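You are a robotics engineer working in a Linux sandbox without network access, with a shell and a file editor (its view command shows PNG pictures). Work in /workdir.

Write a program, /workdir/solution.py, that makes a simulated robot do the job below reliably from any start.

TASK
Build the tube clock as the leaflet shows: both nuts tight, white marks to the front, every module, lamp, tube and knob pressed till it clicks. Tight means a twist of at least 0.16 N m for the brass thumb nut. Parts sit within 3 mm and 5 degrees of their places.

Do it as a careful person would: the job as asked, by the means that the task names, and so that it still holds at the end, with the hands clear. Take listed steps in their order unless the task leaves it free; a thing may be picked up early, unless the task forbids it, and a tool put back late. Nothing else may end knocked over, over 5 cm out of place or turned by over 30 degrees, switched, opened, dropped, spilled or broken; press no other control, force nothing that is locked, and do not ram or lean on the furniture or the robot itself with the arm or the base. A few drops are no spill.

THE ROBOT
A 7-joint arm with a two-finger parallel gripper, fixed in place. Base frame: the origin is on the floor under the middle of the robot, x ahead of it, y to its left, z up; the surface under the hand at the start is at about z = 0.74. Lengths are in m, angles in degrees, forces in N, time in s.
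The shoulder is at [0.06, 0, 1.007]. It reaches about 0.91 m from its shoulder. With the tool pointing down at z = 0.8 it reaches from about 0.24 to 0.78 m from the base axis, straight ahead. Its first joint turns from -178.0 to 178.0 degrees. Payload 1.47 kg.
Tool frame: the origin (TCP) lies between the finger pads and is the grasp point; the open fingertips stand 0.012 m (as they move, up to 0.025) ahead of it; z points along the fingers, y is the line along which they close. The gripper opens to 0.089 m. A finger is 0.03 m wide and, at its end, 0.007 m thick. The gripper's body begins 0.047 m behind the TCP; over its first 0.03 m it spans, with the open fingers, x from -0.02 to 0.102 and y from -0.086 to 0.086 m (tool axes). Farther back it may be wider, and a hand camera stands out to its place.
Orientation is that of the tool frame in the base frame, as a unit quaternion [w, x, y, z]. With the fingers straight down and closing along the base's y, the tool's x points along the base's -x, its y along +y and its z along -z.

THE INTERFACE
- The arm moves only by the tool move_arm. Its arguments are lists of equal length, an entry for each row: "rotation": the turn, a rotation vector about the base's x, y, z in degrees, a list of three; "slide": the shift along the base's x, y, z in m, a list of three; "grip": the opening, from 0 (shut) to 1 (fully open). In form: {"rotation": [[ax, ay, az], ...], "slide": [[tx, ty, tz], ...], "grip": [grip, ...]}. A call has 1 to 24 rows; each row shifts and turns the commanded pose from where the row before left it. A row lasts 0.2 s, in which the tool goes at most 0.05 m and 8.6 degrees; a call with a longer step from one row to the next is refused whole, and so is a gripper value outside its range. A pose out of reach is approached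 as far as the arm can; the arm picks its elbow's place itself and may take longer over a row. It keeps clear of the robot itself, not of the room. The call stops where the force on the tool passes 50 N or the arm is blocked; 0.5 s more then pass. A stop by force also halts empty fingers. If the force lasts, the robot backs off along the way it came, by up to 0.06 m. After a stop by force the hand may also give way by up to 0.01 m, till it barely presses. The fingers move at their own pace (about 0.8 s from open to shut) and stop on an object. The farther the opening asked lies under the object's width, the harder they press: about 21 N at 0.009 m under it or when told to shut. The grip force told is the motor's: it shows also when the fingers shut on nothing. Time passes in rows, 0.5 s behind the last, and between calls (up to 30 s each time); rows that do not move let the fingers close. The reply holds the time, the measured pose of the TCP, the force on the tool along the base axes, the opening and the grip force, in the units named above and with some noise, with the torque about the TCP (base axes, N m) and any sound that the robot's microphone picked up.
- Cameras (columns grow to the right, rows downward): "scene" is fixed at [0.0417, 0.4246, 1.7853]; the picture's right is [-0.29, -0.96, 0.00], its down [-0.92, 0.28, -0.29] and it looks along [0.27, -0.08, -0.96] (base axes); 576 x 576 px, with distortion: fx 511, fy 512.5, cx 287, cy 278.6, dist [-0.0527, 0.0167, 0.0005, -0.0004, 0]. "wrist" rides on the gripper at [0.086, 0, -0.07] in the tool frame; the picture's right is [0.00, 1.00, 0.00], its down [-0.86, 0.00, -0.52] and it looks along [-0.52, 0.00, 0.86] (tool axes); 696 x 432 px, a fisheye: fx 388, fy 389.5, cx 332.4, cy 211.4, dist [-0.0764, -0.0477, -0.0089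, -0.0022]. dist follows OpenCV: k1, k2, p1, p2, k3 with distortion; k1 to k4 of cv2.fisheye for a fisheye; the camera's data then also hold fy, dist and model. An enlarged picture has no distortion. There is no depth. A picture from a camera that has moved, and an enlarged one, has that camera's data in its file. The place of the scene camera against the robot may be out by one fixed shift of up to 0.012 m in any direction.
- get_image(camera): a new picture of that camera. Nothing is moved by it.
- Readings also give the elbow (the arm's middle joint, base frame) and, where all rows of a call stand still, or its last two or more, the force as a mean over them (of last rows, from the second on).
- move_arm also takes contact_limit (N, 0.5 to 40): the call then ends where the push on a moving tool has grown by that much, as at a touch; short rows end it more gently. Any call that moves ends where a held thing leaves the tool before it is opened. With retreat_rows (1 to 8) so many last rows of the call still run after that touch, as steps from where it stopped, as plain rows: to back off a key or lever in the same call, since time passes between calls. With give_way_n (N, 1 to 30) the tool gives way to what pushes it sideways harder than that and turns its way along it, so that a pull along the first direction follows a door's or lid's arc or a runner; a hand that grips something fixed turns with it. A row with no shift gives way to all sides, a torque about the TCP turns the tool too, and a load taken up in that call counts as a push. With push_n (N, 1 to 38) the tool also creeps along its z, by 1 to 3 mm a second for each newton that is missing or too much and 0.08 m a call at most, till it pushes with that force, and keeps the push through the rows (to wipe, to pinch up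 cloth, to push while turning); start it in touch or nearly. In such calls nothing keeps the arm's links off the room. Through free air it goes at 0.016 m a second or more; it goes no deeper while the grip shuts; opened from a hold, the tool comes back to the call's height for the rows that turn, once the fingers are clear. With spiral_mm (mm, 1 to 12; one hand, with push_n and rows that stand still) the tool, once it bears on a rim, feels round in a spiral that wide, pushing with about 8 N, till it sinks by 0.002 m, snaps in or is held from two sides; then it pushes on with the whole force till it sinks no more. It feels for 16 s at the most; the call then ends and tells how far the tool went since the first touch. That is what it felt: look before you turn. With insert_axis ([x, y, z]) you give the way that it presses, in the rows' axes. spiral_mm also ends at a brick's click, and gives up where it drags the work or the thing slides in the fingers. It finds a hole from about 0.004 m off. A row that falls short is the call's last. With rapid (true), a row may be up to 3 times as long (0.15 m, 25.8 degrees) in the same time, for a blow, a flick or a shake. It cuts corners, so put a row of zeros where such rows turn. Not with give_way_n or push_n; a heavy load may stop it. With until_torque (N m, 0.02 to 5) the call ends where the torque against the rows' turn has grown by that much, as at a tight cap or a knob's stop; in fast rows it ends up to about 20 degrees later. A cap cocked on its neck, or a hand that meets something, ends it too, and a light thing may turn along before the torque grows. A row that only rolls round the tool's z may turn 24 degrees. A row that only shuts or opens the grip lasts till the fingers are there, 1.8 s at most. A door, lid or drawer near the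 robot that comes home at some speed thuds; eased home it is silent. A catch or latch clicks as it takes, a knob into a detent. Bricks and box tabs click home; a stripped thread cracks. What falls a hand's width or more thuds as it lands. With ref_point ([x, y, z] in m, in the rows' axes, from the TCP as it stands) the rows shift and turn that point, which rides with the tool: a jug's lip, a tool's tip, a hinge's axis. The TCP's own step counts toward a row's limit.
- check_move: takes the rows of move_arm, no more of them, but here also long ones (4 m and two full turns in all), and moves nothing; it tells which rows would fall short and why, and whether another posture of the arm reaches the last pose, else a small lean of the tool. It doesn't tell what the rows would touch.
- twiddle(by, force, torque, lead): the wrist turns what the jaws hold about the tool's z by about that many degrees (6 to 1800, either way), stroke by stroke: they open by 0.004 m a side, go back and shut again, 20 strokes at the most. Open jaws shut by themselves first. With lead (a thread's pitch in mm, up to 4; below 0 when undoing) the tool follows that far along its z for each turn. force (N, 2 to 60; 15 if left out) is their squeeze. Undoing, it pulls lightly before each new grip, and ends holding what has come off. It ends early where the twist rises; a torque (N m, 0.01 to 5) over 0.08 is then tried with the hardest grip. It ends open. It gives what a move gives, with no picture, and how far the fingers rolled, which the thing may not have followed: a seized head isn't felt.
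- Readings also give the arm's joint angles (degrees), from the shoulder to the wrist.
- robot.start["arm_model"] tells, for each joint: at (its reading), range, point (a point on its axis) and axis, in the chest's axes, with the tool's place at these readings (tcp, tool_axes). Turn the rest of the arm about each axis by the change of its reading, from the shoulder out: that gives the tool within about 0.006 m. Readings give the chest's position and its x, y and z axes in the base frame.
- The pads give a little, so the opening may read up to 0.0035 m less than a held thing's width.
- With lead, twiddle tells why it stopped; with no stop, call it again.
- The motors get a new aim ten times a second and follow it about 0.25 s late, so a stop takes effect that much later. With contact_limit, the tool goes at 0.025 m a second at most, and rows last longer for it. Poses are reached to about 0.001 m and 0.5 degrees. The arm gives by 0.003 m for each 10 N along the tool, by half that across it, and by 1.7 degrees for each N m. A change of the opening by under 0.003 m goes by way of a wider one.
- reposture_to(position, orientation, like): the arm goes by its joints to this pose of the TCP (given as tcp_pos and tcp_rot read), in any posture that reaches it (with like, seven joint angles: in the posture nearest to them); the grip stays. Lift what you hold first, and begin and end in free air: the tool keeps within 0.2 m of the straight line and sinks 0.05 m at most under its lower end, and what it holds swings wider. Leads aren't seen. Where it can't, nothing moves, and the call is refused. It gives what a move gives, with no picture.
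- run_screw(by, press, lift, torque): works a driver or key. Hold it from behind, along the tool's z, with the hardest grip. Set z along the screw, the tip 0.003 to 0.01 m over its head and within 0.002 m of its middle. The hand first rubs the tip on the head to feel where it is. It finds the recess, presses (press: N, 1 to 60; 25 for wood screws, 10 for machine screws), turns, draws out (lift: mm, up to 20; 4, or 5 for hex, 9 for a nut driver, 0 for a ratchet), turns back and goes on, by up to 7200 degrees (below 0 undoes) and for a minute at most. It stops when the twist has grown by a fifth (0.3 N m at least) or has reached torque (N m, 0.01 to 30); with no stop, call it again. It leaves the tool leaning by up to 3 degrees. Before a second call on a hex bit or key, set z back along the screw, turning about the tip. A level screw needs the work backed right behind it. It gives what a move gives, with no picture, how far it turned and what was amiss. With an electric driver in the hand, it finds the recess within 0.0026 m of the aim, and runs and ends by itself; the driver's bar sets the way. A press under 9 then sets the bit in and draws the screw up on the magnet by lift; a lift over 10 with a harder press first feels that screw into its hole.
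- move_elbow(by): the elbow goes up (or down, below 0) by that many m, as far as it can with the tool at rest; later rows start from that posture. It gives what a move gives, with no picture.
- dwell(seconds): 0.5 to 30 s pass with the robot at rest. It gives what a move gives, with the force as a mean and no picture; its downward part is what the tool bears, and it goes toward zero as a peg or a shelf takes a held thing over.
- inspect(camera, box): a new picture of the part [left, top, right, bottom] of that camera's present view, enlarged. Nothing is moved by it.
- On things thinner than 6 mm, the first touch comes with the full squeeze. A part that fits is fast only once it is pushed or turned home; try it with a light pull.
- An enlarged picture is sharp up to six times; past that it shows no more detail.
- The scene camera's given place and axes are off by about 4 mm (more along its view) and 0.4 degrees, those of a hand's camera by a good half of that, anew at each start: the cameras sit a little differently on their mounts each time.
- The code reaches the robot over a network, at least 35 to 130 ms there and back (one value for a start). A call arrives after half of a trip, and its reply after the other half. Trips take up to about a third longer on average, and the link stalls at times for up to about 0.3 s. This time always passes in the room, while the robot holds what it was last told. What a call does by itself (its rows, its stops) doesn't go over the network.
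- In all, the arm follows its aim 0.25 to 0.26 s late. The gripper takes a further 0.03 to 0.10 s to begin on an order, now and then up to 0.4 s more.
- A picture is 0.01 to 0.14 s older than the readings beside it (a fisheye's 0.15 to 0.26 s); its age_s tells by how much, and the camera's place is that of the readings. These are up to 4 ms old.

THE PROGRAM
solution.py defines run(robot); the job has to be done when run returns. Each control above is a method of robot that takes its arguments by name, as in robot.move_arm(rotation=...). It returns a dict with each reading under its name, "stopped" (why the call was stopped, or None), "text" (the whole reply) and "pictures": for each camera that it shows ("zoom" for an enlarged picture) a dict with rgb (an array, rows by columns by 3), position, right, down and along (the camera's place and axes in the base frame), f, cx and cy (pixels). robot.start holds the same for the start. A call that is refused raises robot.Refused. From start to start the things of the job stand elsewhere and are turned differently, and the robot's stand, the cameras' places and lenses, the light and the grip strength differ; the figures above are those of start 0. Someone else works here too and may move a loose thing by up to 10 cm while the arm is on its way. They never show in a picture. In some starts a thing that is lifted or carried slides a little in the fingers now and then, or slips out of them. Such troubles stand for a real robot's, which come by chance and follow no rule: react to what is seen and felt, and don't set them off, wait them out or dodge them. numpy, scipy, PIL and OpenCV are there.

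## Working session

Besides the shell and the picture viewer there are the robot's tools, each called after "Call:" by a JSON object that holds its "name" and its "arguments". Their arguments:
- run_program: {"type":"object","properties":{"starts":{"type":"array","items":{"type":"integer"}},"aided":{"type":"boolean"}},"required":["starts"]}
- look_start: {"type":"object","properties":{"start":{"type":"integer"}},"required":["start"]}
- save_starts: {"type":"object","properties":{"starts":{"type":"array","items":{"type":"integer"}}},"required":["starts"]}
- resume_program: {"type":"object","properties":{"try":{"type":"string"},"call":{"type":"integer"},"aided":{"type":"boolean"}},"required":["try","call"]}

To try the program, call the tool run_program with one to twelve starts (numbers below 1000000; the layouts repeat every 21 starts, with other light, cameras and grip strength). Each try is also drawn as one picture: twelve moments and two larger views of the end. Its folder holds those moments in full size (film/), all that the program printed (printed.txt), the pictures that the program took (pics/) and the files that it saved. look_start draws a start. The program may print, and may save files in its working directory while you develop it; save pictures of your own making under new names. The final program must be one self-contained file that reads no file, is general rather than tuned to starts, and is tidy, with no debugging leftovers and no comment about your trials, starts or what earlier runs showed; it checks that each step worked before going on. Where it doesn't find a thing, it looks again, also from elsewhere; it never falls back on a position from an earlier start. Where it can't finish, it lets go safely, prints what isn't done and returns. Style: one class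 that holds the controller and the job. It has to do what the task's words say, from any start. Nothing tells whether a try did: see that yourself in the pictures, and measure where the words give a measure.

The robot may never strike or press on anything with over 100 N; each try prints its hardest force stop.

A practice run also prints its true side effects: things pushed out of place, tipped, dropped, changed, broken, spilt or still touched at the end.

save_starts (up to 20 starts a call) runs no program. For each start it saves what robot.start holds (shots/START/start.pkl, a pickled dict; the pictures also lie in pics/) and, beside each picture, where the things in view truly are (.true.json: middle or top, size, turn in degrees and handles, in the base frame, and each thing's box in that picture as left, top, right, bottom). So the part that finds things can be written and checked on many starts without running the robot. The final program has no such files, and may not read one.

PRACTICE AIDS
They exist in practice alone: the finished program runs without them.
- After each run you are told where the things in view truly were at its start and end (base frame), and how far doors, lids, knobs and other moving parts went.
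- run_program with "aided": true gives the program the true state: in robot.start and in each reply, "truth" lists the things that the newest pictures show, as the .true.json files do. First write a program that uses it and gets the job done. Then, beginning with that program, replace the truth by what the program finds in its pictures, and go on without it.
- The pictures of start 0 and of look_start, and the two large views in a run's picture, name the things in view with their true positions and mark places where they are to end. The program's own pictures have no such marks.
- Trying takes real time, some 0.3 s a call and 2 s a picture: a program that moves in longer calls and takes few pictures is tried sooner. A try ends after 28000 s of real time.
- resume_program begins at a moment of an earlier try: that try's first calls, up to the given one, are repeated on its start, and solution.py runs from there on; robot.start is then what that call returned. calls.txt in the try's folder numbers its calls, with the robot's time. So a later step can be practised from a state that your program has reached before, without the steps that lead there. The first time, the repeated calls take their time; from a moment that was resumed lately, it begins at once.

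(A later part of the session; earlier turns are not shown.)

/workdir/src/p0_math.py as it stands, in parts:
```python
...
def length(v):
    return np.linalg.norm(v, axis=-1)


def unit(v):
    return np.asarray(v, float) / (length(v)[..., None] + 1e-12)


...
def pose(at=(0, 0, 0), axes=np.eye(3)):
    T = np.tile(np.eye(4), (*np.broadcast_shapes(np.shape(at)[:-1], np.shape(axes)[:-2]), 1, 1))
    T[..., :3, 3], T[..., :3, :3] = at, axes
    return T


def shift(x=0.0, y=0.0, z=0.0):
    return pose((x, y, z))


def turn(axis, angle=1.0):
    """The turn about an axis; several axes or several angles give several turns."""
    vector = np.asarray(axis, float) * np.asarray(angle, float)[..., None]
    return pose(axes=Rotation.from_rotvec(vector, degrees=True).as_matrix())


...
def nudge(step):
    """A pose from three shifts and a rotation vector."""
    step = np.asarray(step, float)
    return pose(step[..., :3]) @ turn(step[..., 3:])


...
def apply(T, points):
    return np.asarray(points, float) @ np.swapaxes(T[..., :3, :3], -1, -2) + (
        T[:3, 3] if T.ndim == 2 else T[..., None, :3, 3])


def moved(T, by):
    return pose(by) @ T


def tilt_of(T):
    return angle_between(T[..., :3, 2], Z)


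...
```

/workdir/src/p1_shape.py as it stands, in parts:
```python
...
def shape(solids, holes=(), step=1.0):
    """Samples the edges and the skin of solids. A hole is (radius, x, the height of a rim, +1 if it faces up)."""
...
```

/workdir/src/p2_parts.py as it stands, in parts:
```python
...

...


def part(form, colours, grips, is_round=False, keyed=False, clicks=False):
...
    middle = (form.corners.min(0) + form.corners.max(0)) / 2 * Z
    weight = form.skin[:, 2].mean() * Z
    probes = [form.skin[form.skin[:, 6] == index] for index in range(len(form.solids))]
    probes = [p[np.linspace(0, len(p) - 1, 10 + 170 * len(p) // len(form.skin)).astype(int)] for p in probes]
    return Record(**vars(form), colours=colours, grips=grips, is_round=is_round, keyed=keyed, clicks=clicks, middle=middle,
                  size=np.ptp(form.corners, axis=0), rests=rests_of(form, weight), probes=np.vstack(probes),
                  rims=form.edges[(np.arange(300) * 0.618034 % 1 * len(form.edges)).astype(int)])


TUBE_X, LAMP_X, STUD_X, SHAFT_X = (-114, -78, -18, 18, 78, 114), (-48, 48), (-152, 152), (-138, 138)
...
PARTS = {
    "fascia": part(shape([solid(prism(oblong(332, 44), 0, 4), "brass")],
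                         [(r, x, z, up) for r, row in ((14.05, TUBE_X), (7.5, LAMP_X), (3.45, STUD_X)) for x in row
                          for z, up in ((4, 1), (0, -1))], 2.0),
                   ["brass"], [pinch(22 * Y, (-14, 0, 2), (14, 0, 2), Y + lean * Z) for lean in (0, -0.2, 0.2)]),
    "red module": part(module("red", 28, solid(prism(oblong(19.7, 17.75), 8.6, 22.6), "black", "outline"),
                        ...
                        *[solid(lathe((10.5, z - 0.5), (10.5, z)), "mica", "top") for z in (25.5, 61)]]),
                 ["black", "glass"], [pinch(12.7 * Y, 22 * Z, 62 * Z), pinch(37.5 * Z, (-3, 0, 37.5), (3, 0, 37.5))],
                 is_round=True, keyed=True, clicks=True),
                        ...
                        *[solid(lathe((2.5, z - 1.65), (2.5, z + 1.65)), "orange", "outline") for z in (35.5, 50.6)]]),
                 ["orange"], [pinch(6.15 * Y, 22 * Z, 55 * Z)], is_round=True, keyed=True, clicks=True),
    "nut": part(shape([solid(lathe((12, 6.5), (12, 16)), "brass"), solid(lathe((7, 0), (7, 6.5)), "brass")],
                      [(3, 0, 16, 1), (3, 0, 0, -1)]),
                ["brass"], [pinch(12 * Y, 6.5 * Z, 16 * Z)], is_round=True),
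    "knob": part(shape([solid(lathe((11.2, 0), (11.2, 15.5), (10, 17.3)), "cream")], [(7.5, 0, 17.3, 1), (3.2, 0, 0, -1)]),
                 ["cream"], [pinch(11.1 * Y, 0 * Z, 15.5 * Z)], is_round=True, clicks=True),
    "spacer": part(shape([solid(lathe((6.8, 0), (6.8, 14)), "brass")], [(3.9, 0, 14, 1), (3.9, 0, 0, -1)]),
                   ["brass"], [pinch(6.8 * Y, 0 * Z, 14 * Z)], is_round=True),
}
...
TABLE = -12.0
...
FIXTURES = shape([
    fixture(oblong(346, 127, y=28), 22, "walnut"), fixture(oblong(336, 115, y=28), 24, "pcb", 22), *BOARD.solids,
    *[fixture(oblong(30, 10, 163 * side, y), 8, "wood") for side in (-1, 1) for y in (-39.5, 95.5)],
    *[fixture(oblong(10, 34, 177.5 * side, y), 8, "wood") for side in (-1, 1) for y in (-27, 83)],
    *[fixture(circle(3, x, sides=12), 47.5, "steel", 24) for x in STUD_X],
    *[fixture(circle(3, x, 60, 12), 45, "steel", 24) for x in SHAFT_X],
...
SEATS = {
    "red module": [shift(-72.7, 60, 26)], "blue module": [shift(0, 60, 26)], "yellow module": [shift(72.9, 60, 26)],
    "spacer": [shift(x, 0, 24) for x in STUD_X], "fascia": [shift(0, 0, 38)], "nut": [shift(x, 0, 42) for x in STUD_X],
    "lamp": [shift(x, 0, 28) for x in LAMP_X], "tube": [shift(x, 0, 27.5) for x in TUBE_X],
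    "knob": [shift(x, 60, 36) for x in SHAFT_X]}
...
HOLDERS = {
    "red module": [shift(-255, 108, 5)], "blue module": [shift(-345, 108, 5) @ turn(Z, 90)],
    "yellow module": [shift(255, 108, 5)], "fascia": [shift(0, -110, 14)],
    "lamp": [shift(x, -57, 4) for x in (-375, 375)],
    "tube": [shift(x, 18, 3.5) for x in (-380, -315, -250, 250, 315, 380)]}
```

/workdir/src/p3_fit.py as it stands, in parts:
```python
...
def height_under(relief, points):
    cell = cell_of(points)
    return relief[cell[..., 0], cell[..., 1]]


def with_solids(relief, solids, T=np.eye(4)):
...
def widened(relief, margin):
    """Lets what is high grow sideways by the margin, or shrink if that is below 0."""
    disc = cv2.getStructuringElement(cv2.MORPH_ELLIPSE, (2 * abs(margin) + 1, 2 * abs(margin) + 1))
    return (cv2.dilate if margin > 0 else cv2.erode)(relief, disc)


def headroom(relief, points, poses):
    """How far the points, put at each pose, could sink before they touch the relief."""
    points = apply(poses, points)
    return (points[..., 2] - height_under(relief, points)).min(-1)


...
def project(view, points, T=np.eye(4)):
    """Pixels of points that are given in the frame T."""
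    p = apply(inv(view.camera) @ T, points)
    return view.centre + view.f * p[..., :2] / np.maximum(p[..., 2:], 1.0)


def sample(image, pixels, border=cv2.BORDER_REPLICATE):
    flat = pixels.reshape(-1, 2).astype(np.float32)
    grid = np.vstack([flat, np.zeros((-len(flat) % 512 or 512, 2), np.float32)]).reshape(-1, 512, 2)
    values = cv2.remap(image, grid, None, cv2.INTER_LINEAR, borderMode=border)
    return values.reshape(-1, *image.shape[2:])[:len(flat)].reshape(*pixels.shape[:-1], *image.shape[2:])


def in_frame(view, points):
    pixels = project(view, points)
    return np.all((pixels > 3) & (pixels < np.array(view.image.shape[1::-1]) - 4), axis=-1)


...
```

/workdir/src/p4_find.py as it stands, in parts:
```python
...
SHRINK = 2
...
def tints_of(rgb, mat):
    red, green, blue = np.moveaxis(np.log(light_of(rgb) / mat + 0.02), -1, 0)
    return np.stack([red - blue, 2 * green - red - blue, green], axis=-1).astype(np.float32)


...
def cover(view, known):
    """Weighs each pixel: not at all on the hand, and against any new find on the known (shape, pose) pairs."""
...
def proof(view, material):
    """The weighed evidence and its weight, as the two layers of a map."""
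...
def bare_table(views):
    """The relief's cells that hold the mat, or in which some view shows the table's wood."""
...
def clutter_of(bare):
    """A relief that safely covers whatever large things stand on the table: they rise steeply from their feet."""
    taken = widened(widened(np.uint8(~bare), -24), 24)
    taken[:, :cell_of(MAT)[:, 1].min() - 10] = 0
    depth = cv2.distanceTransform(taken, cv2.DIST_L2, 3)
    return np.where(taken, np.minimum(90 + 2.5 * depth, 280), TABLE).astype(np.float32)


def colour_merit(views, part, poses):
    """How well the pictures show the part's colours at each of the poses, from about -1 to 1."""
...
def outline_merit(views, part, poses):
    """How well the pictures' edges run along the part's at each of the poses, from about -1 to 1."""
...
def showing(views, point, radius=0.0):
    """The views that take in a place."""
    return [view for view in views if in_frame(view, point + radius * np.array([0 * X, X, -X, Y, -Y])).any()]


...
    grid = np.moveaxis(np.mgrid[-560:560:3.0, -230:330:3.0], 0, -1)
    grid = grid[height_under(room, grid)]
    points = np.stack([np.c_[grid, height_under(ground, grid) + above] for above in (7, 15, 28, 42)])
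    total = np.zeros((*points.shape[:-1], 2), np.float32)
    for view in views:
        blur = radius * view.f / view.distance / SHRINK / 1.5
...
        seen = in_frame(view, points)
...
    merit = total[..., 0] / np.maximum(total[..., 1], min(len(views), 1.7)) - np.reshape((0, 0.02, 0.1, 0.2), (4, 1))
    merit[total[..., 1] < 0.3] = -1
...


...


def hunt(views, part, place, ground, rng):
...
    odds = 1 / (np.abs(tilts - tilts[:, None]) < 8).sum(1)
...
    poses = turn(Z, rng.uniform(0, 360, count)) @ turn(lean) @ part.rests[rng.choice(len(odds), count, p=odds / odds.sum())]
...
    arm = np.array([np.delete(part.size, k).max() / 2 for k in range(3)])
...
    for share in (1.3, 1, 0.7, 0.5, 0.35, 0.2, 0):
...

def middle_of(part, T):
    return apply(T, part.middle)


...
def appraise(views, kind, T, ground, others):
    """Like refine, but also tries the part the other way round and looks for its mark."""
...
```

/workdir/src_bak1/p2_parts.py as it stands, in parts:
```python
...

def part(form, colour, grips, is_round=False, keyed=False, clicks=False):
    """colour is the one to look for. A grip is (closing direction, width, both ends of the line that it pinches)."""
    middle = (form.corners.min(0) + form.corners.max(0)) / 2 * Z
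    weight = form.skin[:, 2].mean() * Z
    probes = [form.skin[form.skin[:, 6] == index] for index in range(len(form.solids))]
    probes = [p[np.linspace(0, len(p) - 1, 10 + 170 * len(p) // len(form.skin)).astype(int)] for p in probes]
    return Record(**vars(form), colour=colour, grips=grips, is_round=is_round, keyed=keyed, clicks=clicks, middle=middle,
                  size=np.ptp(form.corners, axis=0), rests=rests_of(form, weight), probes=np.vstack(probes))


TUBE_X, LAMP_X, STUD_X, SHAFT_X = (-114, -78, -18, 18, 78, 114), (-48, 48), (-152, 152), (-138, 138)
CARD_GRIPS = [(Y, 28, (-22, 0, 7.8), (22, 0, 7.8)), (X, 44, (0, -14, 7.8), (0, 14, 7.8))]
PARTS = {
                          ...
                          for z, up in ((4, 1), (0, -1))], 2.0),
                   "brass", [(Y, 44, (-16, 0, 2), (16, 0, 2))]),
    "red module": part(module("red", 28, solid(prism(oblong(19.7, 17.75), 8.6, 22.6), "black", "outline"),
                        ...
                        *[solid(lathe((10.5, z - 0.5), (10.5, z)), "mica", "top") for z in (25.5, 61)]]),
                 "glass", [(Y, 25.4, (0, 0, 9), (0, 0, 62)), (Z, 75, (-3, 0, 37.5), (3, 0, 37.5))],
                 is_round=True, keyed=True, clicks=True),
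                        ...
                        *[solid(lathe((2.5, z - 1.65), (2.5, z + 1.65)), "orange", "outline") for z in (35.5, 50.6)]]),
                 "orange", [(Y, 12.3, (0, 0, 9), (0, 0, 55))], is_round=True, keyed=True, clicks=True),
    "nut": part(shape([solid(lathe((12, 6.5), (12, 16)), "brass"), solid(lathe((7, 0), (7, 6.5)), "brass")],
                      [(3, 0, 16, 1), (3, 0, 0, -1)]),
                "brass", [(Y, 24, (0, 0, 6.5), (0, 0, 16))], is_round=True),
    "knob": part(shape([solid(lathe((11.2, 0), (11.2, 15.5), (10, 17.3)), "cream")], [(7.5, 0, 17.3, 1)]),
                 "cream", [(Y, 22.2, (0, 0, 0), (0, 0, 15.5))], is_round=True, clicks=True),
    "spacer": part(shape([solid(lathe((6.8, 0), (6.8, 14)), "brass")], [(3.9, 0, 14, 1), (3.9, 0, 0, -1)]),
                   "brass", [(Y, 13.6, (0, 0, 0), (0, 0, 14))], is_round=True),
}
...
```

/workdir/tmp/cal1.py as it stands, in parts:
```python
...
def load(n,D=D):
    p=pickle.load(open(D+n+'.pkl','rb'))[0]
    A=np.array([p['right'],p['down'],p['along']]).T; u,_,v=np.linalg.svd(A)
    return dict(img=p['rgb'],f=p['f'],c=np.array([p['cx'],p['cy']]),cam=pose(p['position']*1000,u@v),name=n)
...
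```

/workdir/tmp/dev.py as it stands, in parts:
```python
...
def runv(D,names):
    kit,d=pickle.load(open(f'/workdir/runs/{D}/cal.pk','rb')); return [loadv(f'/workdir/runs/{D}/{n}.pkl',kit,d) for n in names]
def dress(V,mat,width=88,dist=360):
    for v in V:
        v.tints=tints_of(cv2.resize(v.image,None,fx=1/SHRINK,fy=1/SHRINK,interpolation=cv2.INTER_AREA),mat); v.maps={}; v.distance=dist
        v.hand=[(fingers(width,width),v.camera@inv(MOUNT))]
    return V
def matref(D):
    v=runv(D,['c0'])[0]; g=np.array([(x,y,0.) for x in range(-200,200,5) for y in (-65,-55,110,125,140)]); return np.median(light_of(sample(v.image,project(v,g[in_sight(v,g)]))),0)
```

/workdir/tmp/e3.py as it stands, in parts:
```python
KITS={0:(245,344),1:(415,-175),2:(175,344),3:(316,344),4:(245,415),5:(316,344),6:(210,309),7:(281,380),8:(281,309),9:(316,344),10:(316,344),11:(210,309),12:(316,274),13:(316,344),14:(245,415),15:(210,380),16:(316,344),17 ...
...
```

```bash
cd /workdir; python - <<'E'
s=open('src/p4_find.py').read()
a=s.index('def likely_places('); b=s.index('def middle_of(')
new='''def likely_places(views, part, colour, ground, room):
    """Yields the places in the room (a mask of cells) where the views show a patch of the colour, the best first."""
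    radius = 2.0 if colour == "orange" else part.size[1] / 4
    grid = np.moveaxis(np.mgrid[-560:560:3.0, -230:330:3.0], 0, -1)
    grid = grid[height_under(room, grid)]
    points = np.stack([np.c_[grid, height_under(ground, grid) + above] for above in (7, 15, 28, 42)])
    total = np.zeros((*points.shape[:-1], 2), np.float32)
    for view in views:
        blur = radius * view.f / view.distance / SHRINK / 1.5
        patches, around = (cv2.GaussianBlur(proof(view, colour), (0, 0), blur * k) for k in (1, 4))
        patches[..., 0] -= 0.7 * np.maximum(around[..., 0] + 0.2, 0)
        seen = in_frame(view, points)
        total[seen] += sample(patches, project(view, points[seen]) / SHRINK)
    merit = total[..., 0] / np.maximum(total[..., 1], min(len(views), 1.7)) - np.reshape((0, 0.02, 0.1, 0.2), (4, 1))
    merit[total[..., 1] < 0.3] = -1
    while merit.max() > -0.4:
        place = points[np.unravel_index(np.argmax(merit), merit.shape)]
        merit[:, length(grid - place[:2]) < max(18, 0.3 * part.size.max())] = -1
        yield Record(colour=colour, at=place)


def rough_merit(views, part, poses):
    return outline_merit(views, part, poses) + 0.5 * colour_merit(views, part, poses)


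def hunt(views, part, place, ground, rng):
    """By random search, a few unlike poses that suit the pictures and bring the part's colour near a place."""
    count, tilts, large = 1500, tilt_of(part.rests), part.size.max() > 30
    odds = 1 / (np.abs(tilts - tilts[:, None]) < 8).sum(1)
    lean = rng.normal(0, 22, (count, 3)) * (rng.random((count, 1)) < 0.3 * large) * (1, 1, 0)
    poses = turn(Z, rng.uniform(0, 360, count)) @ turn(lean) @ part.rests[rng.choice(len(odds), count, p=odds / odds.sum())]
    points, bodies = part.probes[:, :3], [part.solids[int(k)] for k in part.probes[:, 6]]
    anchors = rng.choice(points[[body.colour == place.colour for body in bodies]], (count, 1))
    poses = moved(poses, place.at - apply(poses, anchors)[:, 0] + rng.normal(0, 3, (count, 3)))
    poses = moved(poses, -np.outer(headroom(ground, points, poses), Z))
    arm = np.array([np.delete(part.size, k).max() / 2 for k in range(3)])
    spread = np.r_[3 + part.size / 25, np.minimum(np.degrees(3.5 / arm), 15 if large else 5)]
    unplugged = points[[body.edges != "none" for body in bodies]]
    for share in (1.3, 1, 0.7, 0.5, 0.35, 0.2, 0):
        gap = np.minimum(np.abs(headroom(ground, points, poses)), np.abs(headroom(ground, unplugged, poses)))
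        merit = rough_merit(views, part, poses) - 0.015 * gap
        poses, merit = poses[np.argsort(-merit)], -np.sort(-merit)
        niche = np.round(1.4 * poses[:, 2, :3] * (Z if part.is_round else 1)) @ (9, 3, 1)
        rank = np.cumsum(niche[:, None] == niche, axis=1).diagonal()
        best, leaders = poses[rank <= 10][:30], poses[(rank == 1) & (merit > max(0.3, 0.75 * merit[0]))][:3]
        steps = pose(part.middle) @ nudge(rng.normal(0, 1, (10 * len(best), 6)) * spread * share) @ pose(-part.middle)
        poses = np.concatenate([best, np.repeat(best, 10, axis=0) @ steps])
    return leaders


'''
s=s[:a]+new+s[b:]
open('src/p4_find.py','w').write(s)
s=open('src/p2_parts.py').read()
s=s.replace('def part(form, colour, grips','def part(form, colours, grips').replace('colour=colour, grips=grips','colours=colours, grips=grips')
s=s.replace('"""colour is the one to look for. A grip is (closing direction, width, both ends of the line that it pinches)."""','"""colours are those to look for; grips are the pinches that hold it."""')
s=s.replace('''def part(''','''def pinch(across, start, end, closing=None):
    """A hold along a line from start to end, whose two sides lie 'across' away from it."""
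    closing = unit(across if closing is None else closing)
    return Record(across=across, ends=np.array([start, end], float), closing=closing, width=2 * across @ closing)


def part(''')
s=s.replace('CARD_GRIPS = [(Y, 28, (-22, 0, 7.8), (22, 0, 7.8)), (X, 44, (0, -14, 7.8), (0, 14, 7.8))]','CARD_GRIPS = [pinch(14 * Y, (-22, 0, 7.8), (22, 0, 7.8)), pinch(22 * X, (0, -14, 7.8), (0, 14, 7.8))]')
s=s.replace('"brass", [(Y, 44, (-16, 0, 2), (16, 0, 2))]','["brass"], [pinch(22 * Y, (-14, 0, 2), (14, 0, 2), Y + lean * Z) for lean in (0, -0.2, 0.2)]')
for c in ('red','blue','yellow'): s=s.replace(f'"{c}", CARD_GRIPS',f'["{c}"], CARD_GRIPS')
s=s.replace('"glass", [(Y, 25.4, (0, 0, 9), (0, 0, 62)), (Z, 75, (-3, 0, 37.5), (3, 0, 37.5))]','["black", "glass"], [pinch(12.7 * Y, 22 * Z, 62 * Z), pinch(37.5 * Z, (-3, 0, 37.5), (3, 0, 37.5))]')
s=s.replace('"orange", [(Y, 12.3, (0, 0, 9), (0, 0, 55))]','["orange"], [pinch(6.15 * Y, 22 * Z, 55 * Z)]')
s=s.replace('"brass", [(Y, 24, (0, 0, 6.5), (0, 0, 16))]','["brass"], [pinch(12 * Y, 6.5 * Z, 16 * Z)]')
s=s.replace('"cream", [(Y, 22.2, (0, 0, 0), (0, 0, 15.5))]','["cream"], [pinch(11.1 * Y, 0 * Z, 15.5 * Z)]')
s=s.replace('"brass", [(Y, 13.6, (0, 0, 0), (0, 0, 14))]','["brass"], [pinch(6.8 * Y, 0 * Z, 14 * Z)]')
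open('src/p2_parts.py','w').write(s)
E
cat > tmp/t1.py <<'E'
exec(open('tmp/dev.py').read())
rng=np.random.default_rng(0)
s=int(sys.argv[1]); D=f'010_start{s}'; V=dress(runv(D,[f's{k}' for k in range(16)]),matref(D))
things=[]
def known(): return [(PARTS[f.kind],f.T) for f in things]
def show(tag,f,t): print(tag,f.kind,middle_of(PARTS[f.kind],f.T).round(1),'tilt %.0f sup %.2f col %.2f rough %.2f'%(tilt_of(f.T),f.support,f.colours,rough_merit(W,PARTS[f.kind],f.T[None])[0]),'mark %.2f'%getattr(f,'contrast',0),'%.1fs'%(time.time()-t))
ground=BARE_KIT
for v in V: cover(v,[])
t0=t=time.time(); bare=bare_table(V); room=(widened(widened(np.uint8(bare),45),-49)>0)|(widened(FLOOR,24)>TABLE)
def add(f):
    global ground
    things.append(f); ground=with_solids(ground,PARTS[f.kind].solids,f.T)
    for v in V: cover(v,known())
for kind,H in HOLDERS.items():
    for T in H:
        t=time.time(); W=showing(V,middle_of(PARTS[kind],T),PARTS[kind].size.max()*.4); c=colour_merit(W,PARTS[kind],T[None])[0]
        if c<-0.2: continue
        f=appraise(W,kind,T,BARE_KIT,[(FIXTURES,np.eye(4))]+known())
        if f.support>0.43: add(f)
        else: show('home? %.2f'%c,f,t)
for kind,part in PARTS.items():
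  for n in range(len(SEATS[kind])-sum(f.kind==kind for f in things)):
    t=time.time(); F=[]
    for p in itertools.islice(itertools.chain(*zip(*[likely_places(V,part,c,ground,room) for c in part.colours])),10):
        W=showing(V,p.at,part.size.max()*.4); G=[appraise(W,kind,T,ground,[(FIXTURES,np.eye(4))]+known()) for T in hunt(W,part,p,ground,rng)]
        if not G: print('  none',kind,p.at.round()); continue
        G.sort(key=lambda f:-f.merit); F.append(G[0]); show('  cand %s %d'%(p.at.round(),len(G)),F[-1],t)
        if G[0].support>.43: break
    if F: add(max(F,key=lambda f:f.support))
c=clutter_of(bare|(widened(ground,3)>FLOOR+1)); print('total',time.time()-t0)
cv2.imwrite('tmp/m%d.png'%s,np.clip((np.maximum(c,ground).T[::-1]+12)*2.2,0,255).astype('u1'))
E
(python tmp/t1.py 15 > tmp/o15.txt; python tmp/t1.py 1 > tmp/o1.txt) & (python tmp/t1.py 20 > tmp/o20.txt; python tmp/t1.py 2 > tmp/o2.txt); wait; tail -n 40 tmp/o15.txt tmp/o20.txt tmp/o1.txt tmp/o2.txt
```

```text
==> tmp/o15.txt <==
  cand [-446.   -5.    3.] 3 tube [-448.6  -37.5    5.9] tilt 78 sup 0.25 col 0.57 rough 0.52 mark 0.00 6.4s
  cand [262. -56.   7.] 1 tube [254.8 -67.2  12.8] tilt 90 sup 0.51 col 0.51 rough 0.68 mark 0.19 9.4s
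  cand [-446.   -5.    3.] 3 tube [-443.2  -38.8    7.2] tilt 90 sup 0.23 col 0.50 rough 0.42 mark 0.22 7.0s
  cand [-440.  -38.    3.] 3 tube [-441.1  -36.1    9.5] tilt 69 sup 0.27 col 0.55 rough 0.53 mark 0.09 13.0s
  cand [-452.  -47.   16.] 2 tube [-448.1  -38.7    6.8] tilt 75 sup 0.25 col 0.57 rough 0.56 mark 0.03 16.9s
  cand [-464. -149.    3.] 3 tube [-471.  -114.1    0.9] tilt 90 sup 0.11 col 0.50 rough 0.34 mark 0.00 20.8s
  cand [-431.  -23.   16.] 3 tube [-443.1  -36.5    4.8] tilt 85 sup 0.28 col 0.59 rough 0.52 mark 0.23 25.5s
  cand [-455.   22.   16.] 2 tube [-467.5   19.7    4. ] tilt 100 sup 0.15 col 0.56 rough 0.52 mark 0.02 28.7s
  none tube [-296.  277.   -5.]
  cand [-458. -110.   16.] 3 tube [-465.7  -97.7    8.9] tilt 72 sup 0.12 col 0.56 rough 0.43 mark 0.00 33.4s
  none tube [-44. -38.  15.]
  cand [-458.  -86.   16.] 3 tube [-466.8  -96.2    7.7] tilt 70 sup 0.12 col 0.55 rough 0.40 mark 0.00 39.2s
  cand [-368.  -68.   42.] 1 lamp [-371.9  -65.7   33.1] tilt 26 sup 0.55 col -0.00 rough 0.43 mark 0.00 3.8s
  cand [ 301. -110.    7.] 2 nut [ 294.7 -109.7    8. ] tilt 0 sup 0.67 col 0.70 rough 0.82 mark 0.00 5.1s
  cand [ 253. -110.    7.] 2 nut [ 249.7 -107.7    8. ] tilt 0 sup 0.63 col 0.71 rough 0.79 mark 0.00 5.5s
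  cand [322. 103.   7.] 2 knob [324.7 107.5   8.7] tilt 0 sup 0.47 col 0.31 rough 0.69 mark 0.00 9.7s
  cand [376. 103.   7.] 2 knob [379.9 107.5   8.7] tilt 0 sup 0.48 col 0.29 rough 0.66 mark 0.00 6.5s
  cand [-335.  -32.    7.] 2 spacer [-338.   -32.5    7. ] tilt 0 sup 0.62 col 0.54 rough 0.93 mark 0.00 5.3s
  none spacer [ 388. -185.   -5.]
  cand [  13. -173.   -5.] 2 spacer [  13.7 -169.6   -5. ] tilt 0 sup 0.65 col 0.28 rough 0.75 mark 0.00 5.4s
total 99.93320870399475

==> tmp/o20.txt <==
home? 0.08 lamp [373.9 -56.3  35. ] tilt 0 sup 0.16 col 0.09 rough -0.00 mark 0.00 0.7s
  cand [376. -11.  15.] 2 tube [376.5 -39.9  22.5] tilt 68 sup 0.53 col 0.68 rough 0.79 mark 0.20 6.3s
  cand [ 364. -110.    7.] 2 lamp [363.6 -94.2  18.8] tilt 122 sup 0.37 col 0.17 rough 0.44 mark 0.37 3.1s
  none lamp [-155.  -95.   26.]
  none lamp [ 76. -95.  26.]
  none lamp [160. -86.   7.]
  none lamp [112. -95.  25.]
  none lamp [ 94. -86.   7.]
  none lamp [142. -95.  25.]
  none lamp [-167. -125.    7.]
  none lamp [-371.  -59.   71.]
  none lamp [-98. -95.  26.]
  cand [ 307. -110.    7.] 2 nut [ 309.5 -107.1    8. ] tilt 0 sup 0.72 col 0.67 rough 0.86 mark 0.00 4.0s
  cand [ 253. -110.    7.] 2 nut [ 249.4 -107.1    8. ] tilt 0 sup 0.65 col 0.71 rough 0.80 mark 0.00 4.0s
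  cand [376. 106.   7.] 2 knob [379.8 108.5   8.7] tilt 0 sup 0.46 col 0.47 rough 0.71 mark 0.00 5.3s
  cand [316. 103.   7.] 2 knob [316.7 106.4   8.7] tilt 0 sup 0.46 col 0.32 rough 0.67 mark 0.00 5.6s
  cand [-404.   73.    7.] 2 spacer [-405.5   71.3    7. ] tilt 0 sup 0.71 col 0.44 rough 0.94 mark 0.00 3.9s
  cand [232. 199.  30.] 3 spacer [238.  217.6  11.5] tilt 13 sup 0.37 col 0.80 rough 0.71 mark 0.00 3.4s
  cand [181. 199.  30.] 2 spacer [185.3 218.6  10.6] tilt 0 sup 0.27 col 0.79 rough 0.60 mark 0.00 5.7s
  cand [ 82. 202.  30.] 2 spacer [ 75.  220.2  15.2] tilt 12 sup 0.36 col 0.85 rough 0.80 mark 0.00 8.7s
  cand [-164.  295.   -5.] 3 spacer [-162.1  297.4   -5.2] tilt 90 sup 0.32 col 0.40 rough 0.36 mark 0.00 11.6s
  cand [199. 196.  30.] 1 spacer [200.7 204.6  -5. ] tilt 0 sup 0.17 col -0.45 rough -0.35 mark 0.00 14.3s
  cand [-314.  307.    3.] 2 spacer [-310.4  324.3   -6.4] tilt 74 sup 0.25 col 0.21 rough 0.38 mark 0.00 16.7s
  cand [-356. -188.   -5.] 2 spacer [-356.9 -182.4   -3.7] tilt 3 sup 0.60 col 0.23 rough 0.68 mark 0.00 19.4s
total 77.50370335578918

==> tmp/o1.txt <==
  cand [-317.  121.    7.] 3 blue module [-328.1  130.     9. ] tilt 32 sup 0.56 col 0.27 rough 0.66 mark 0.00 16.1s
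  cand [ 250. -110.    7.] 2 nut [ 249.7 -107.2    8. ] tilt 0 sup 0.63 col 0.87 rough 0.92 mark 0.00 8.1s
  cand [ 307. -107.    7.] 2 nut [ 309.7 -107.2    8. ] tilt 0 sup 0.74 col 0.79 rough 0.95 mark 0.00 7.0s
  cand [391. 115.   7.] 2 knob [393.8 117.5   8.7] tilt 0 sup 0.51 col 0.61 rough 0.88 mark 0.00 7.4s
  cand [322. 106.   7.] 2 knob [324.7 108.6   8.7] tilt 0 sup 0.50 col 0.52 rough 0.83 mark 0.00 9.1s
  cand [-413. -143.    7.] 2 spacer [-415.9 -141.8    7. ] tilt 0 sup 0.69 col 0.73 rough 1.01 mark 0.00 4.9s
  cand [-341.  196.    3.] 2 spacer [-338.1  200.3   -5. ] tilt 0 sup 0.56 col 0.18 rough 0.64 mark 0.00 6.8s
total 85.65963792800903

==> tmp/o2.txt <==
  cand [-140. -161.    7.] 3 fascia [   1.8 -168.    -0.8] tilt 22 sup 0.63 col 1.29 rough 1.38 mark 0.00 11.6s
  cand [ 292. -116.    7.] 2 nut [ 291.9 -111.1    8. ] tilt 0 sup 0.69 col 0.60 rough 0.82 mark 0.00 8.5s
  none nut [-203.   73.    7.]
  cand [ 238. -128.    7.] 2 nut [ 240.8 -125.     8. ] tilt 0 sup 0.63 col 0.52 rough 0.71 mark 0.00 11.1s
  cand [325. 106.   7.] 3 knob [324.7 107.2   8.6] tilt 180 sup 0.45 col 0.49 rough 0.77 mark 0.00 13.6s
  cand [379. 109.   7.] 3 knob [379.4 107.7   8.6] tilt 0 sup 0.42 col 0.42 rough 0.71 mark 0.00 8.7s
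  cand [-464. -152.    3.] 2 knob [-479.1 -158.7   -0.8] tilt 90 sup 0.13 col 0.28 rough 0.22 mark 0.00 13.0s
  cand [-479. -167.   -5.] 1 knob [-483.2 -160.4   -3.4] tilt 180 sup 0.12 col 0.30 rough 0.29 mark 0.00 16.4s
  cand [-446. -152.   30.] 1 knob [-469.1 -152.2    1.1] tilt 124 sup 0.17 col 0.29 rough 0.29 mark 0.00 18.2s
  cand [-458. -134.    3.] 1 knob [-470.1 -148.    -0.8] tilt 90 sup 0.14 col 0.22 rough 0.16 mark 0.00 20.9s
  cand [-455. -116.   16.] 1 knob [-466.2 -119.5    1.1] tilt 124 sup 0.20 col 0.11 rough 0.30 mark 0.00 22.7s
  none knob [-515. -200.    3.]
  none knob [-455.  -98.   16.]
  none knob [-455.  -71.   16.]
  none knob [253.  16.  86.]
  cand [-200.   73.    7.] 2 spacer [-202.8   74.1    7. ] tilt 0 sup 0.65 col 0.72 rough 1.07 mark 0.00 6.4s
  cand [-62. 163.   7.] 2 spacer [-63.8 165.1   7. ] tilt 0 sup 0.64 col 0.68 rough 0.98 mark 0.00 6.8s
total 113.33257412910461
```

```bash
cd /workdir; python -m cProfile -s tottime tmp/t1.py 1 | head -45 | cut -c1-150; cat > tmp/sc.py <<'E'
exec(open('tmp/dev.py').read())
exec(open('tmp/e3.py').readline())
import json
for s in range(0,41):
    st=pickle.load(open(f'shots/{s}/start.pkl','rb')); p=st['pictures']['scene']; c=KITS[s%21]
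    kit=pose((*c,752))@turn(Z,-45 if c[1]>0 else -135)@shift(y=109.2)
    R=np.array([p['right'],p['down'],p['along']]); K=np.array([[p['f'],0,p['cx']],[0,p['fy'],p['cy']],[0,0,1]])
    def col(P):
        v=(apply(kit,np.array(P,float))-p['position']*1000)@R.T
        u=cv2.projectPoints(v[:,None],np.zeros(3),np.zeros(3),K,np.array(p['dist']))[0][:,0]
        ok=(u>0).all(1)&(u<575).all(1)
        return np.median(tints_of(sample(p['rgb'].astype('f4'),u[ok]),0.3),0),ok.mean()
    m=col([(x,y,0) for x in range(200,420,10) for y in range(-150,170,10)]); m2=col([(-x,y,0) for x in range(200,420,10) for y in range(-150,170,10)]); w=col([(x,y,-12) for x in range(450,520,10) for y in range(-150,170,10)])
    print(s,m[0],'%.2f'%m[1],m2[0],'%.2f'%m2[1],w[0],'%.2f'%w[1],p['model'],st['chest position'])
E
python tmp/sc.py
```

```text
  cand [-317.  121.    7.] 3 blue module [-328.1  130.     9. ] tilt 32 sup 0.56 col 0.27 rough 0.66 mark 0.00 13.1s
  cand [ 250. -110.    7.] 2 nut [ 249.7 -107.2    8. ] tilt 0 sup 0.63 col 0.87 rough 0.92 mark 0.00 4.9s
  cand [ 307. -107.    7.] 2 nut [ 309.7 -107.2    8. ] tilt 0 sup 0.74 col 0.79 rough 0.95 mark 0.00 8.9s
  cand [391. 115.   7.] 2 knob [393.8 117.5   8.7] tilt 0 sup 0.51 col 0.61 rough 0.88 mark 0.00 10.1s
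  cand [322. 106.   7.] 2 knob [324.7 108.6   8.7] tilt 0 sup 0.50 col 0.52 rough 0.83 mark 0.00 12.8s
  cand [-413. -143.    7.] 2 spacer [-415.9 -141.8    7. ] tilt 0 sup 0.69 col 0.73 rough 1.01 mark 0.00 7.3s
  cand [-341.  196.    3.] 2 spacer [-338.1  200.3   -5. ] tilt 0 sup 0.56 col 0.18 rough 0.64 mark 0.00 5.8s
total 107.45642066001892
         17245354 function calls (17230504 primitive calls) in 113.729 seconds

   Ordered by: internal time

   ncalls  tottime  percall  cumtime  percall filename:lineno(function)
   381546   13.896    0.000   13.896    0.000 {method 'reduce' of 'numpy.ufunc' objects}
    47409   12.179    0.000   21.570    0.000 <string>:76(hidden)
   212075   10.284    0.000   11.501    0.000 <string>:71(apply)
   109069   10.056    0.000   23.345    0.000 <string>:49(project)
     2794    4.866    0.002   19.167    0.007 <string>:158(likely_places)
   219931    4.358    0.000    8.929    0.000 _linalg.py:557(inv)
       56    3.440    0.061   12.405    0.222 <string>:136(outline_merit)
     3931    3.167    0.001   42.176    0.011 <string>:86(edge_matches)
   152891    2.715    0.000   10.595    0.000 _linalg.py:2623(norm)
    14646    2.519    0.000    2.519    0.000 {remap}
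      273    2.075    0.008    2.075    0.008 {GaussianBlur}
     3977    1.574    0.000   25.293    0.006 <string>:67(in_sight)
     3931    1.516    0.000    6.910    0.002 <string>:91(contour)
    21683    1.398    0.000    2.826    0.000 <string>:46(turn)
   371047    1.221    0.000    4.222    0.000 numeric.py:680(flatnonzero)
    90469    1.121    0.000    3.823    0.000 <string>:20(unit)
   250577    1.102    0.000    1.102    0.000 {method 'astype' of 'numpy.ndarray' objects}
    85960    1.014    0.000   10.825    0.000 <string>:108(misses)
     1389    1.012    0.001    1.012    0.001 {dilate}
      345    0.997    0.003    2.242    0.006 <string>:42(likeness)
   611971    0.925    0.000    3.467    0.000 fromnumeric.py:51(_wrapfunc)
   371319    0.812    0.000    0.812    0.000 {method 'nonzero' of 'numpy.ndarray' objects}
    45033    0.789    0.000    2.970    0.000 <string>:36(pose)
      557    0.750    0.001   16.249    0.029 <string>:112(solve)
   224116    0.741    0.000    1.422    0.000 _linalg.py:207(_commonType)
   371047    0.730    0.000    1.321    0.000 fromnumeric.py:1904(ravel)
     7129    0.711    0.000    5.282    0.001 <string>:62(in_frame)
     2135    0.686    0.000    0.686    0.000 {built-in method numpy._core._multiarray_umath.c_einsum}
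     2766    0.638    0.000    4.891    0.002 <string>:118(<genexpr>)
    59860    0.593    0.000    0.593    0.000 {method 'reshape' of 'numpy.ndarray' objects}
   219931    0.585    0.000    9.577    0.000 <string>:67(inv)
     2539    0.575    0.000    0.583    0.000 shape_base.py:380(stack)
0 [-0.23  0.31 -0.31] 1.00 [-0.13  0.27 -0.37] 1.00 [1.74 0.47 0.  ] 1.00 radial [-0.0, -0.0001, 1.007]
1 [-0.09  0.26  0.17] 1.00 [0.02 0.21 0.17] 1.00 [1.87 0.4  0.01] 1.00 radial [-0.0001, 0.0, 1.0069]
2 [-0.56  0.23 -0.09] 1.00 [-0.46  0.28 -0.09] 1.00 [1.5  0.35 0.24] 1.00 radial [0.0, 0.0002, 1.007]
3 [-0.29  0.28 -0.11] 1.00 [-0.21  0.26  0.01] 1.00 [1.66 0.45 0.21] 1.00 radial [-0.0002, 0.0, 1.0068]
4 [-0.38  0.23  0.58] 1.00 [-0.34  0.24  0.09] 1.00 [1.28 0.44 0.65] 1.00 radial [-0.0003, 0.0, 1.007]
5 [-0.54  0.24 -0.56] 1.00 [-0.5   0.32 -0.58] 1.00 [ 1.39  0.34 -0.32] 1.00 radial [-0.0002, 0.0001, 1.007]
6 [-0.48  0.17 -0.32] 1.00 [-0.38  0.21 -0.34] 1.00 [1.6  0.3  0.32] 1.00 radial [0.0, -0.0002, 1.0071]
7 [-0.25  0.23 -0.27] 1.00 [-0.21  0.22 -0.1 ] 1.00 [1.72 0.38 0.08] 1.00 radial [0.0001, -0.0001, 1.007]
8 [-0.25  0.32  0.7 ] 1.00 [-0.24  0.33  0.77] 1.00 [1.88 0.39 0.84] 0.88 radial [-0.0001, 0.0001, 1.0071]
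9 [-0.17  0.19  0.14] 1.00 [-0.16  0.2  -0.22] 1.00 [1.75 0.29 0.34] 1.00 radial [0.0, -0.0, 1.007]
10 [-0.42  0.28  1.43] 1.00 [-0.35  0.26  0.52] 1.00 [1.78 0.24 1.42] 0.55 radial [-0.0, -0.0, 1.007]
11 [-0.4   0.29  0.89] 1.00 [-0.3   0.25  0.8 ] 1.00 [1.72 0.45 0.48] 1.00 radial [0.0001, 0.0002, 1.007]
12 [-0.3   0.18  0.67] 1.00 [-0.33  0.3   0.45] 1.00 [1.42 0.2  0.93] 0.49 radial [-0.0, 0.0001, 1.0072]
13 [-0.33  0.08  1.23] 1.00 [-0.3   0.13  0.43] 1.00 [1.68 0.03 1.46] 1.00 radial [-0.0, -0.0, 1.007]
14 [-0.24  0.26  0.21] 1.00 [-0.17  0.23 -0.09] 1.00 [1.83 0.36 0.44] 1.00 radial [0.0, -0.0, 1.0068]
15 [-0.36  0.24  0.49] 1.00 [-0.36  0.24  0.64] 1.00 [1.6  0.27 0.99] 0.92 radial [0.0, 0.0001, 1.0071]
16 [-0.34  0.24  0.12] 1.00 [-0.28  0.21  0.47] 1.00 [1.46 0.33 0.46] 1.00 radial [-0.0, 0.0001, 1.007]
17 [-0.33  0.22 -0.32] 1.00 [-0.31  0.22 -0.7 ] 1.00 [ 1.52  0.39 -0.19] 1.00 radial [0.0, -0.0, 1.0069]
18 [-0.27  0.28  0.45] 1.00 [-0.22  0.26  0.05] 1.00 [1.67 0.43 0.42] 1.00 radial [-0.0001, -0.0001, 1.007]
19 [-0.14  0.18  0.7 ] 1.00 [-0.14  0.18  0.22] 1.00 [1.79 0.01 1.27] 1.00 radial [0.0001, -0.0001, 1.0068]
20 [-0.11  0.26  0.63] 1.00 [-0.01  0.23  0.85] 1.00 [2.   0.33 0.43] 1.00 radial [0.0001, -0.0002, 1.0072]
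21 [-0.15  0.16 -0.06] 1.00 [-0.14  0.17 -0.44] 1.00 [1.71 0.31 0.07] 1.00 radial [-0.0001, -0.0001, 1.007]
22 [-0.14  0.26  0.27] 1.00 [-0.14  0.26  0.34] 1.00 [1.71 0.32 0.89] 0.72 radial [-0.0001, 0.0001, 1.0069]
23 [-0.28  0.27  0.4 ] 1.00 [-0.2   0.23  0.23] 1.00 [1.06 0.22 0.36] 1.00 radial [0.0001, 0.0001, 1.007]
24 [-0.51  0.33  0.16] 1.00 [-0.49  0.33 -0.27] 1.00 [1.43 0.52 0.09] 1.00 radial [-0.0, 0.0001, 1.007]
25 [-0.11  0.29  0.58] 1.00 [-0.13  0.29  0.23] 1.00 [1.76 0.39 0.41] 1.00 radial [0.0, -0.0, 1.0071]
26 [-0.16  0.25 -0.04] 1.00 [-0.18  0.28 -0.46] 1.00 [ 1.64  0.42 -0.11] 0.86 radial [0.0001, -0.0, 1.0071]
27 [-0.21  0.32  0.54] 1.00 [-0.11  0.29  0.48] 1.00 [1.82 0.46 0.5 ] 1.00 radial [-0.0, 0.0, 1.0071]
28 [-0.23  0.23  0.01] 1.00 [ 0.3   0.08 -0.23] 1.00 [1.77 0.36 0.21] 1.00 radial [0.0, -0.0002, 1.0069]
29 [-0.29  0.07  0.42] 1.00 [-0.09  0.17  0.  ] 1.00 [1.82 0.04 0.79] 1.00 radial [-0.0, -0.0, 1.0069]
30 [-0.39  0.3   0.75] 1.00 [-0.33  0.27  0.27] 1.00 [1.68 0.42 0.52] 1.00 radial [0.0, 0.0, 1.007]
31 [0.1  0.18 0.38] 1.00 [0.12 0.17 0.44] 1.00 [2.24 0.01 0.83] 0.96 radial [-0.0001, -0.0, 1.007]
32 [-0.23  0.28 -0.61] 1.00 [-0.21  0.27 -0.62] 1.00 [ 1.66  0.45 -0.1 ] 1.00 radial [0.0, -0.0, 1.0069]
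33 [-0.38  0.33  1.29] 1.00 [-0.34  0.32  0.54] 1.00 [1.69 0.33 1.44] 0.83 radial [-0.0, -0.0, 1.0068]
34 [-0.25  0.2   0.61] 1.00 [-0.19  0.19  0.51] 1.00 [1.76 0.32 0.55] 1.00 radial [-0.0001, -0.0, 1.007]
35 [-0.23  0.36  0.47] 1.00 [-0.13  0.33  0.44] 1.00 [1.53 0.45 0.23] 1.00 radial [-0.0001, 0.0001, 1.007]
36 [-0.29  0.26  0.84] 1.00 [-0.28  0.28  0.65] 1.00 [1.89 0.14 1.4 ] 1.00 radial [0.0001, 0.0001, 1.0071]
37 [-0.08  0.48  1.03] 1.00 [-0.1   0.45  0.44] 1.00 [1.75 0.47 1.05] 1.00 radial [-0.0, 0.0001, 1.0068]
38 [-0.4   0.26 -0.45] 1.00 [-0.32  0.24 -0.89] 1.00 [ 1.61  0.41 -0.06] 1.00 radial [-0.0, -0.0001, 1.0072]
39 [-0.5   0.29  1.  ] 1.00 [-0.42  0.26  0.8 ] 1.00 [1.63 0.4  0.7 ] 1.00 radial [-0.0001, -0.0001, 1.007]
40 [-0.33  0.18 -0.09] 1.00 [-0.29  0.27 -0.22] 1.00 [ 1.55  0.27 -0.04] 1.00 radial [0.0, -0.0, 1.0071]
```

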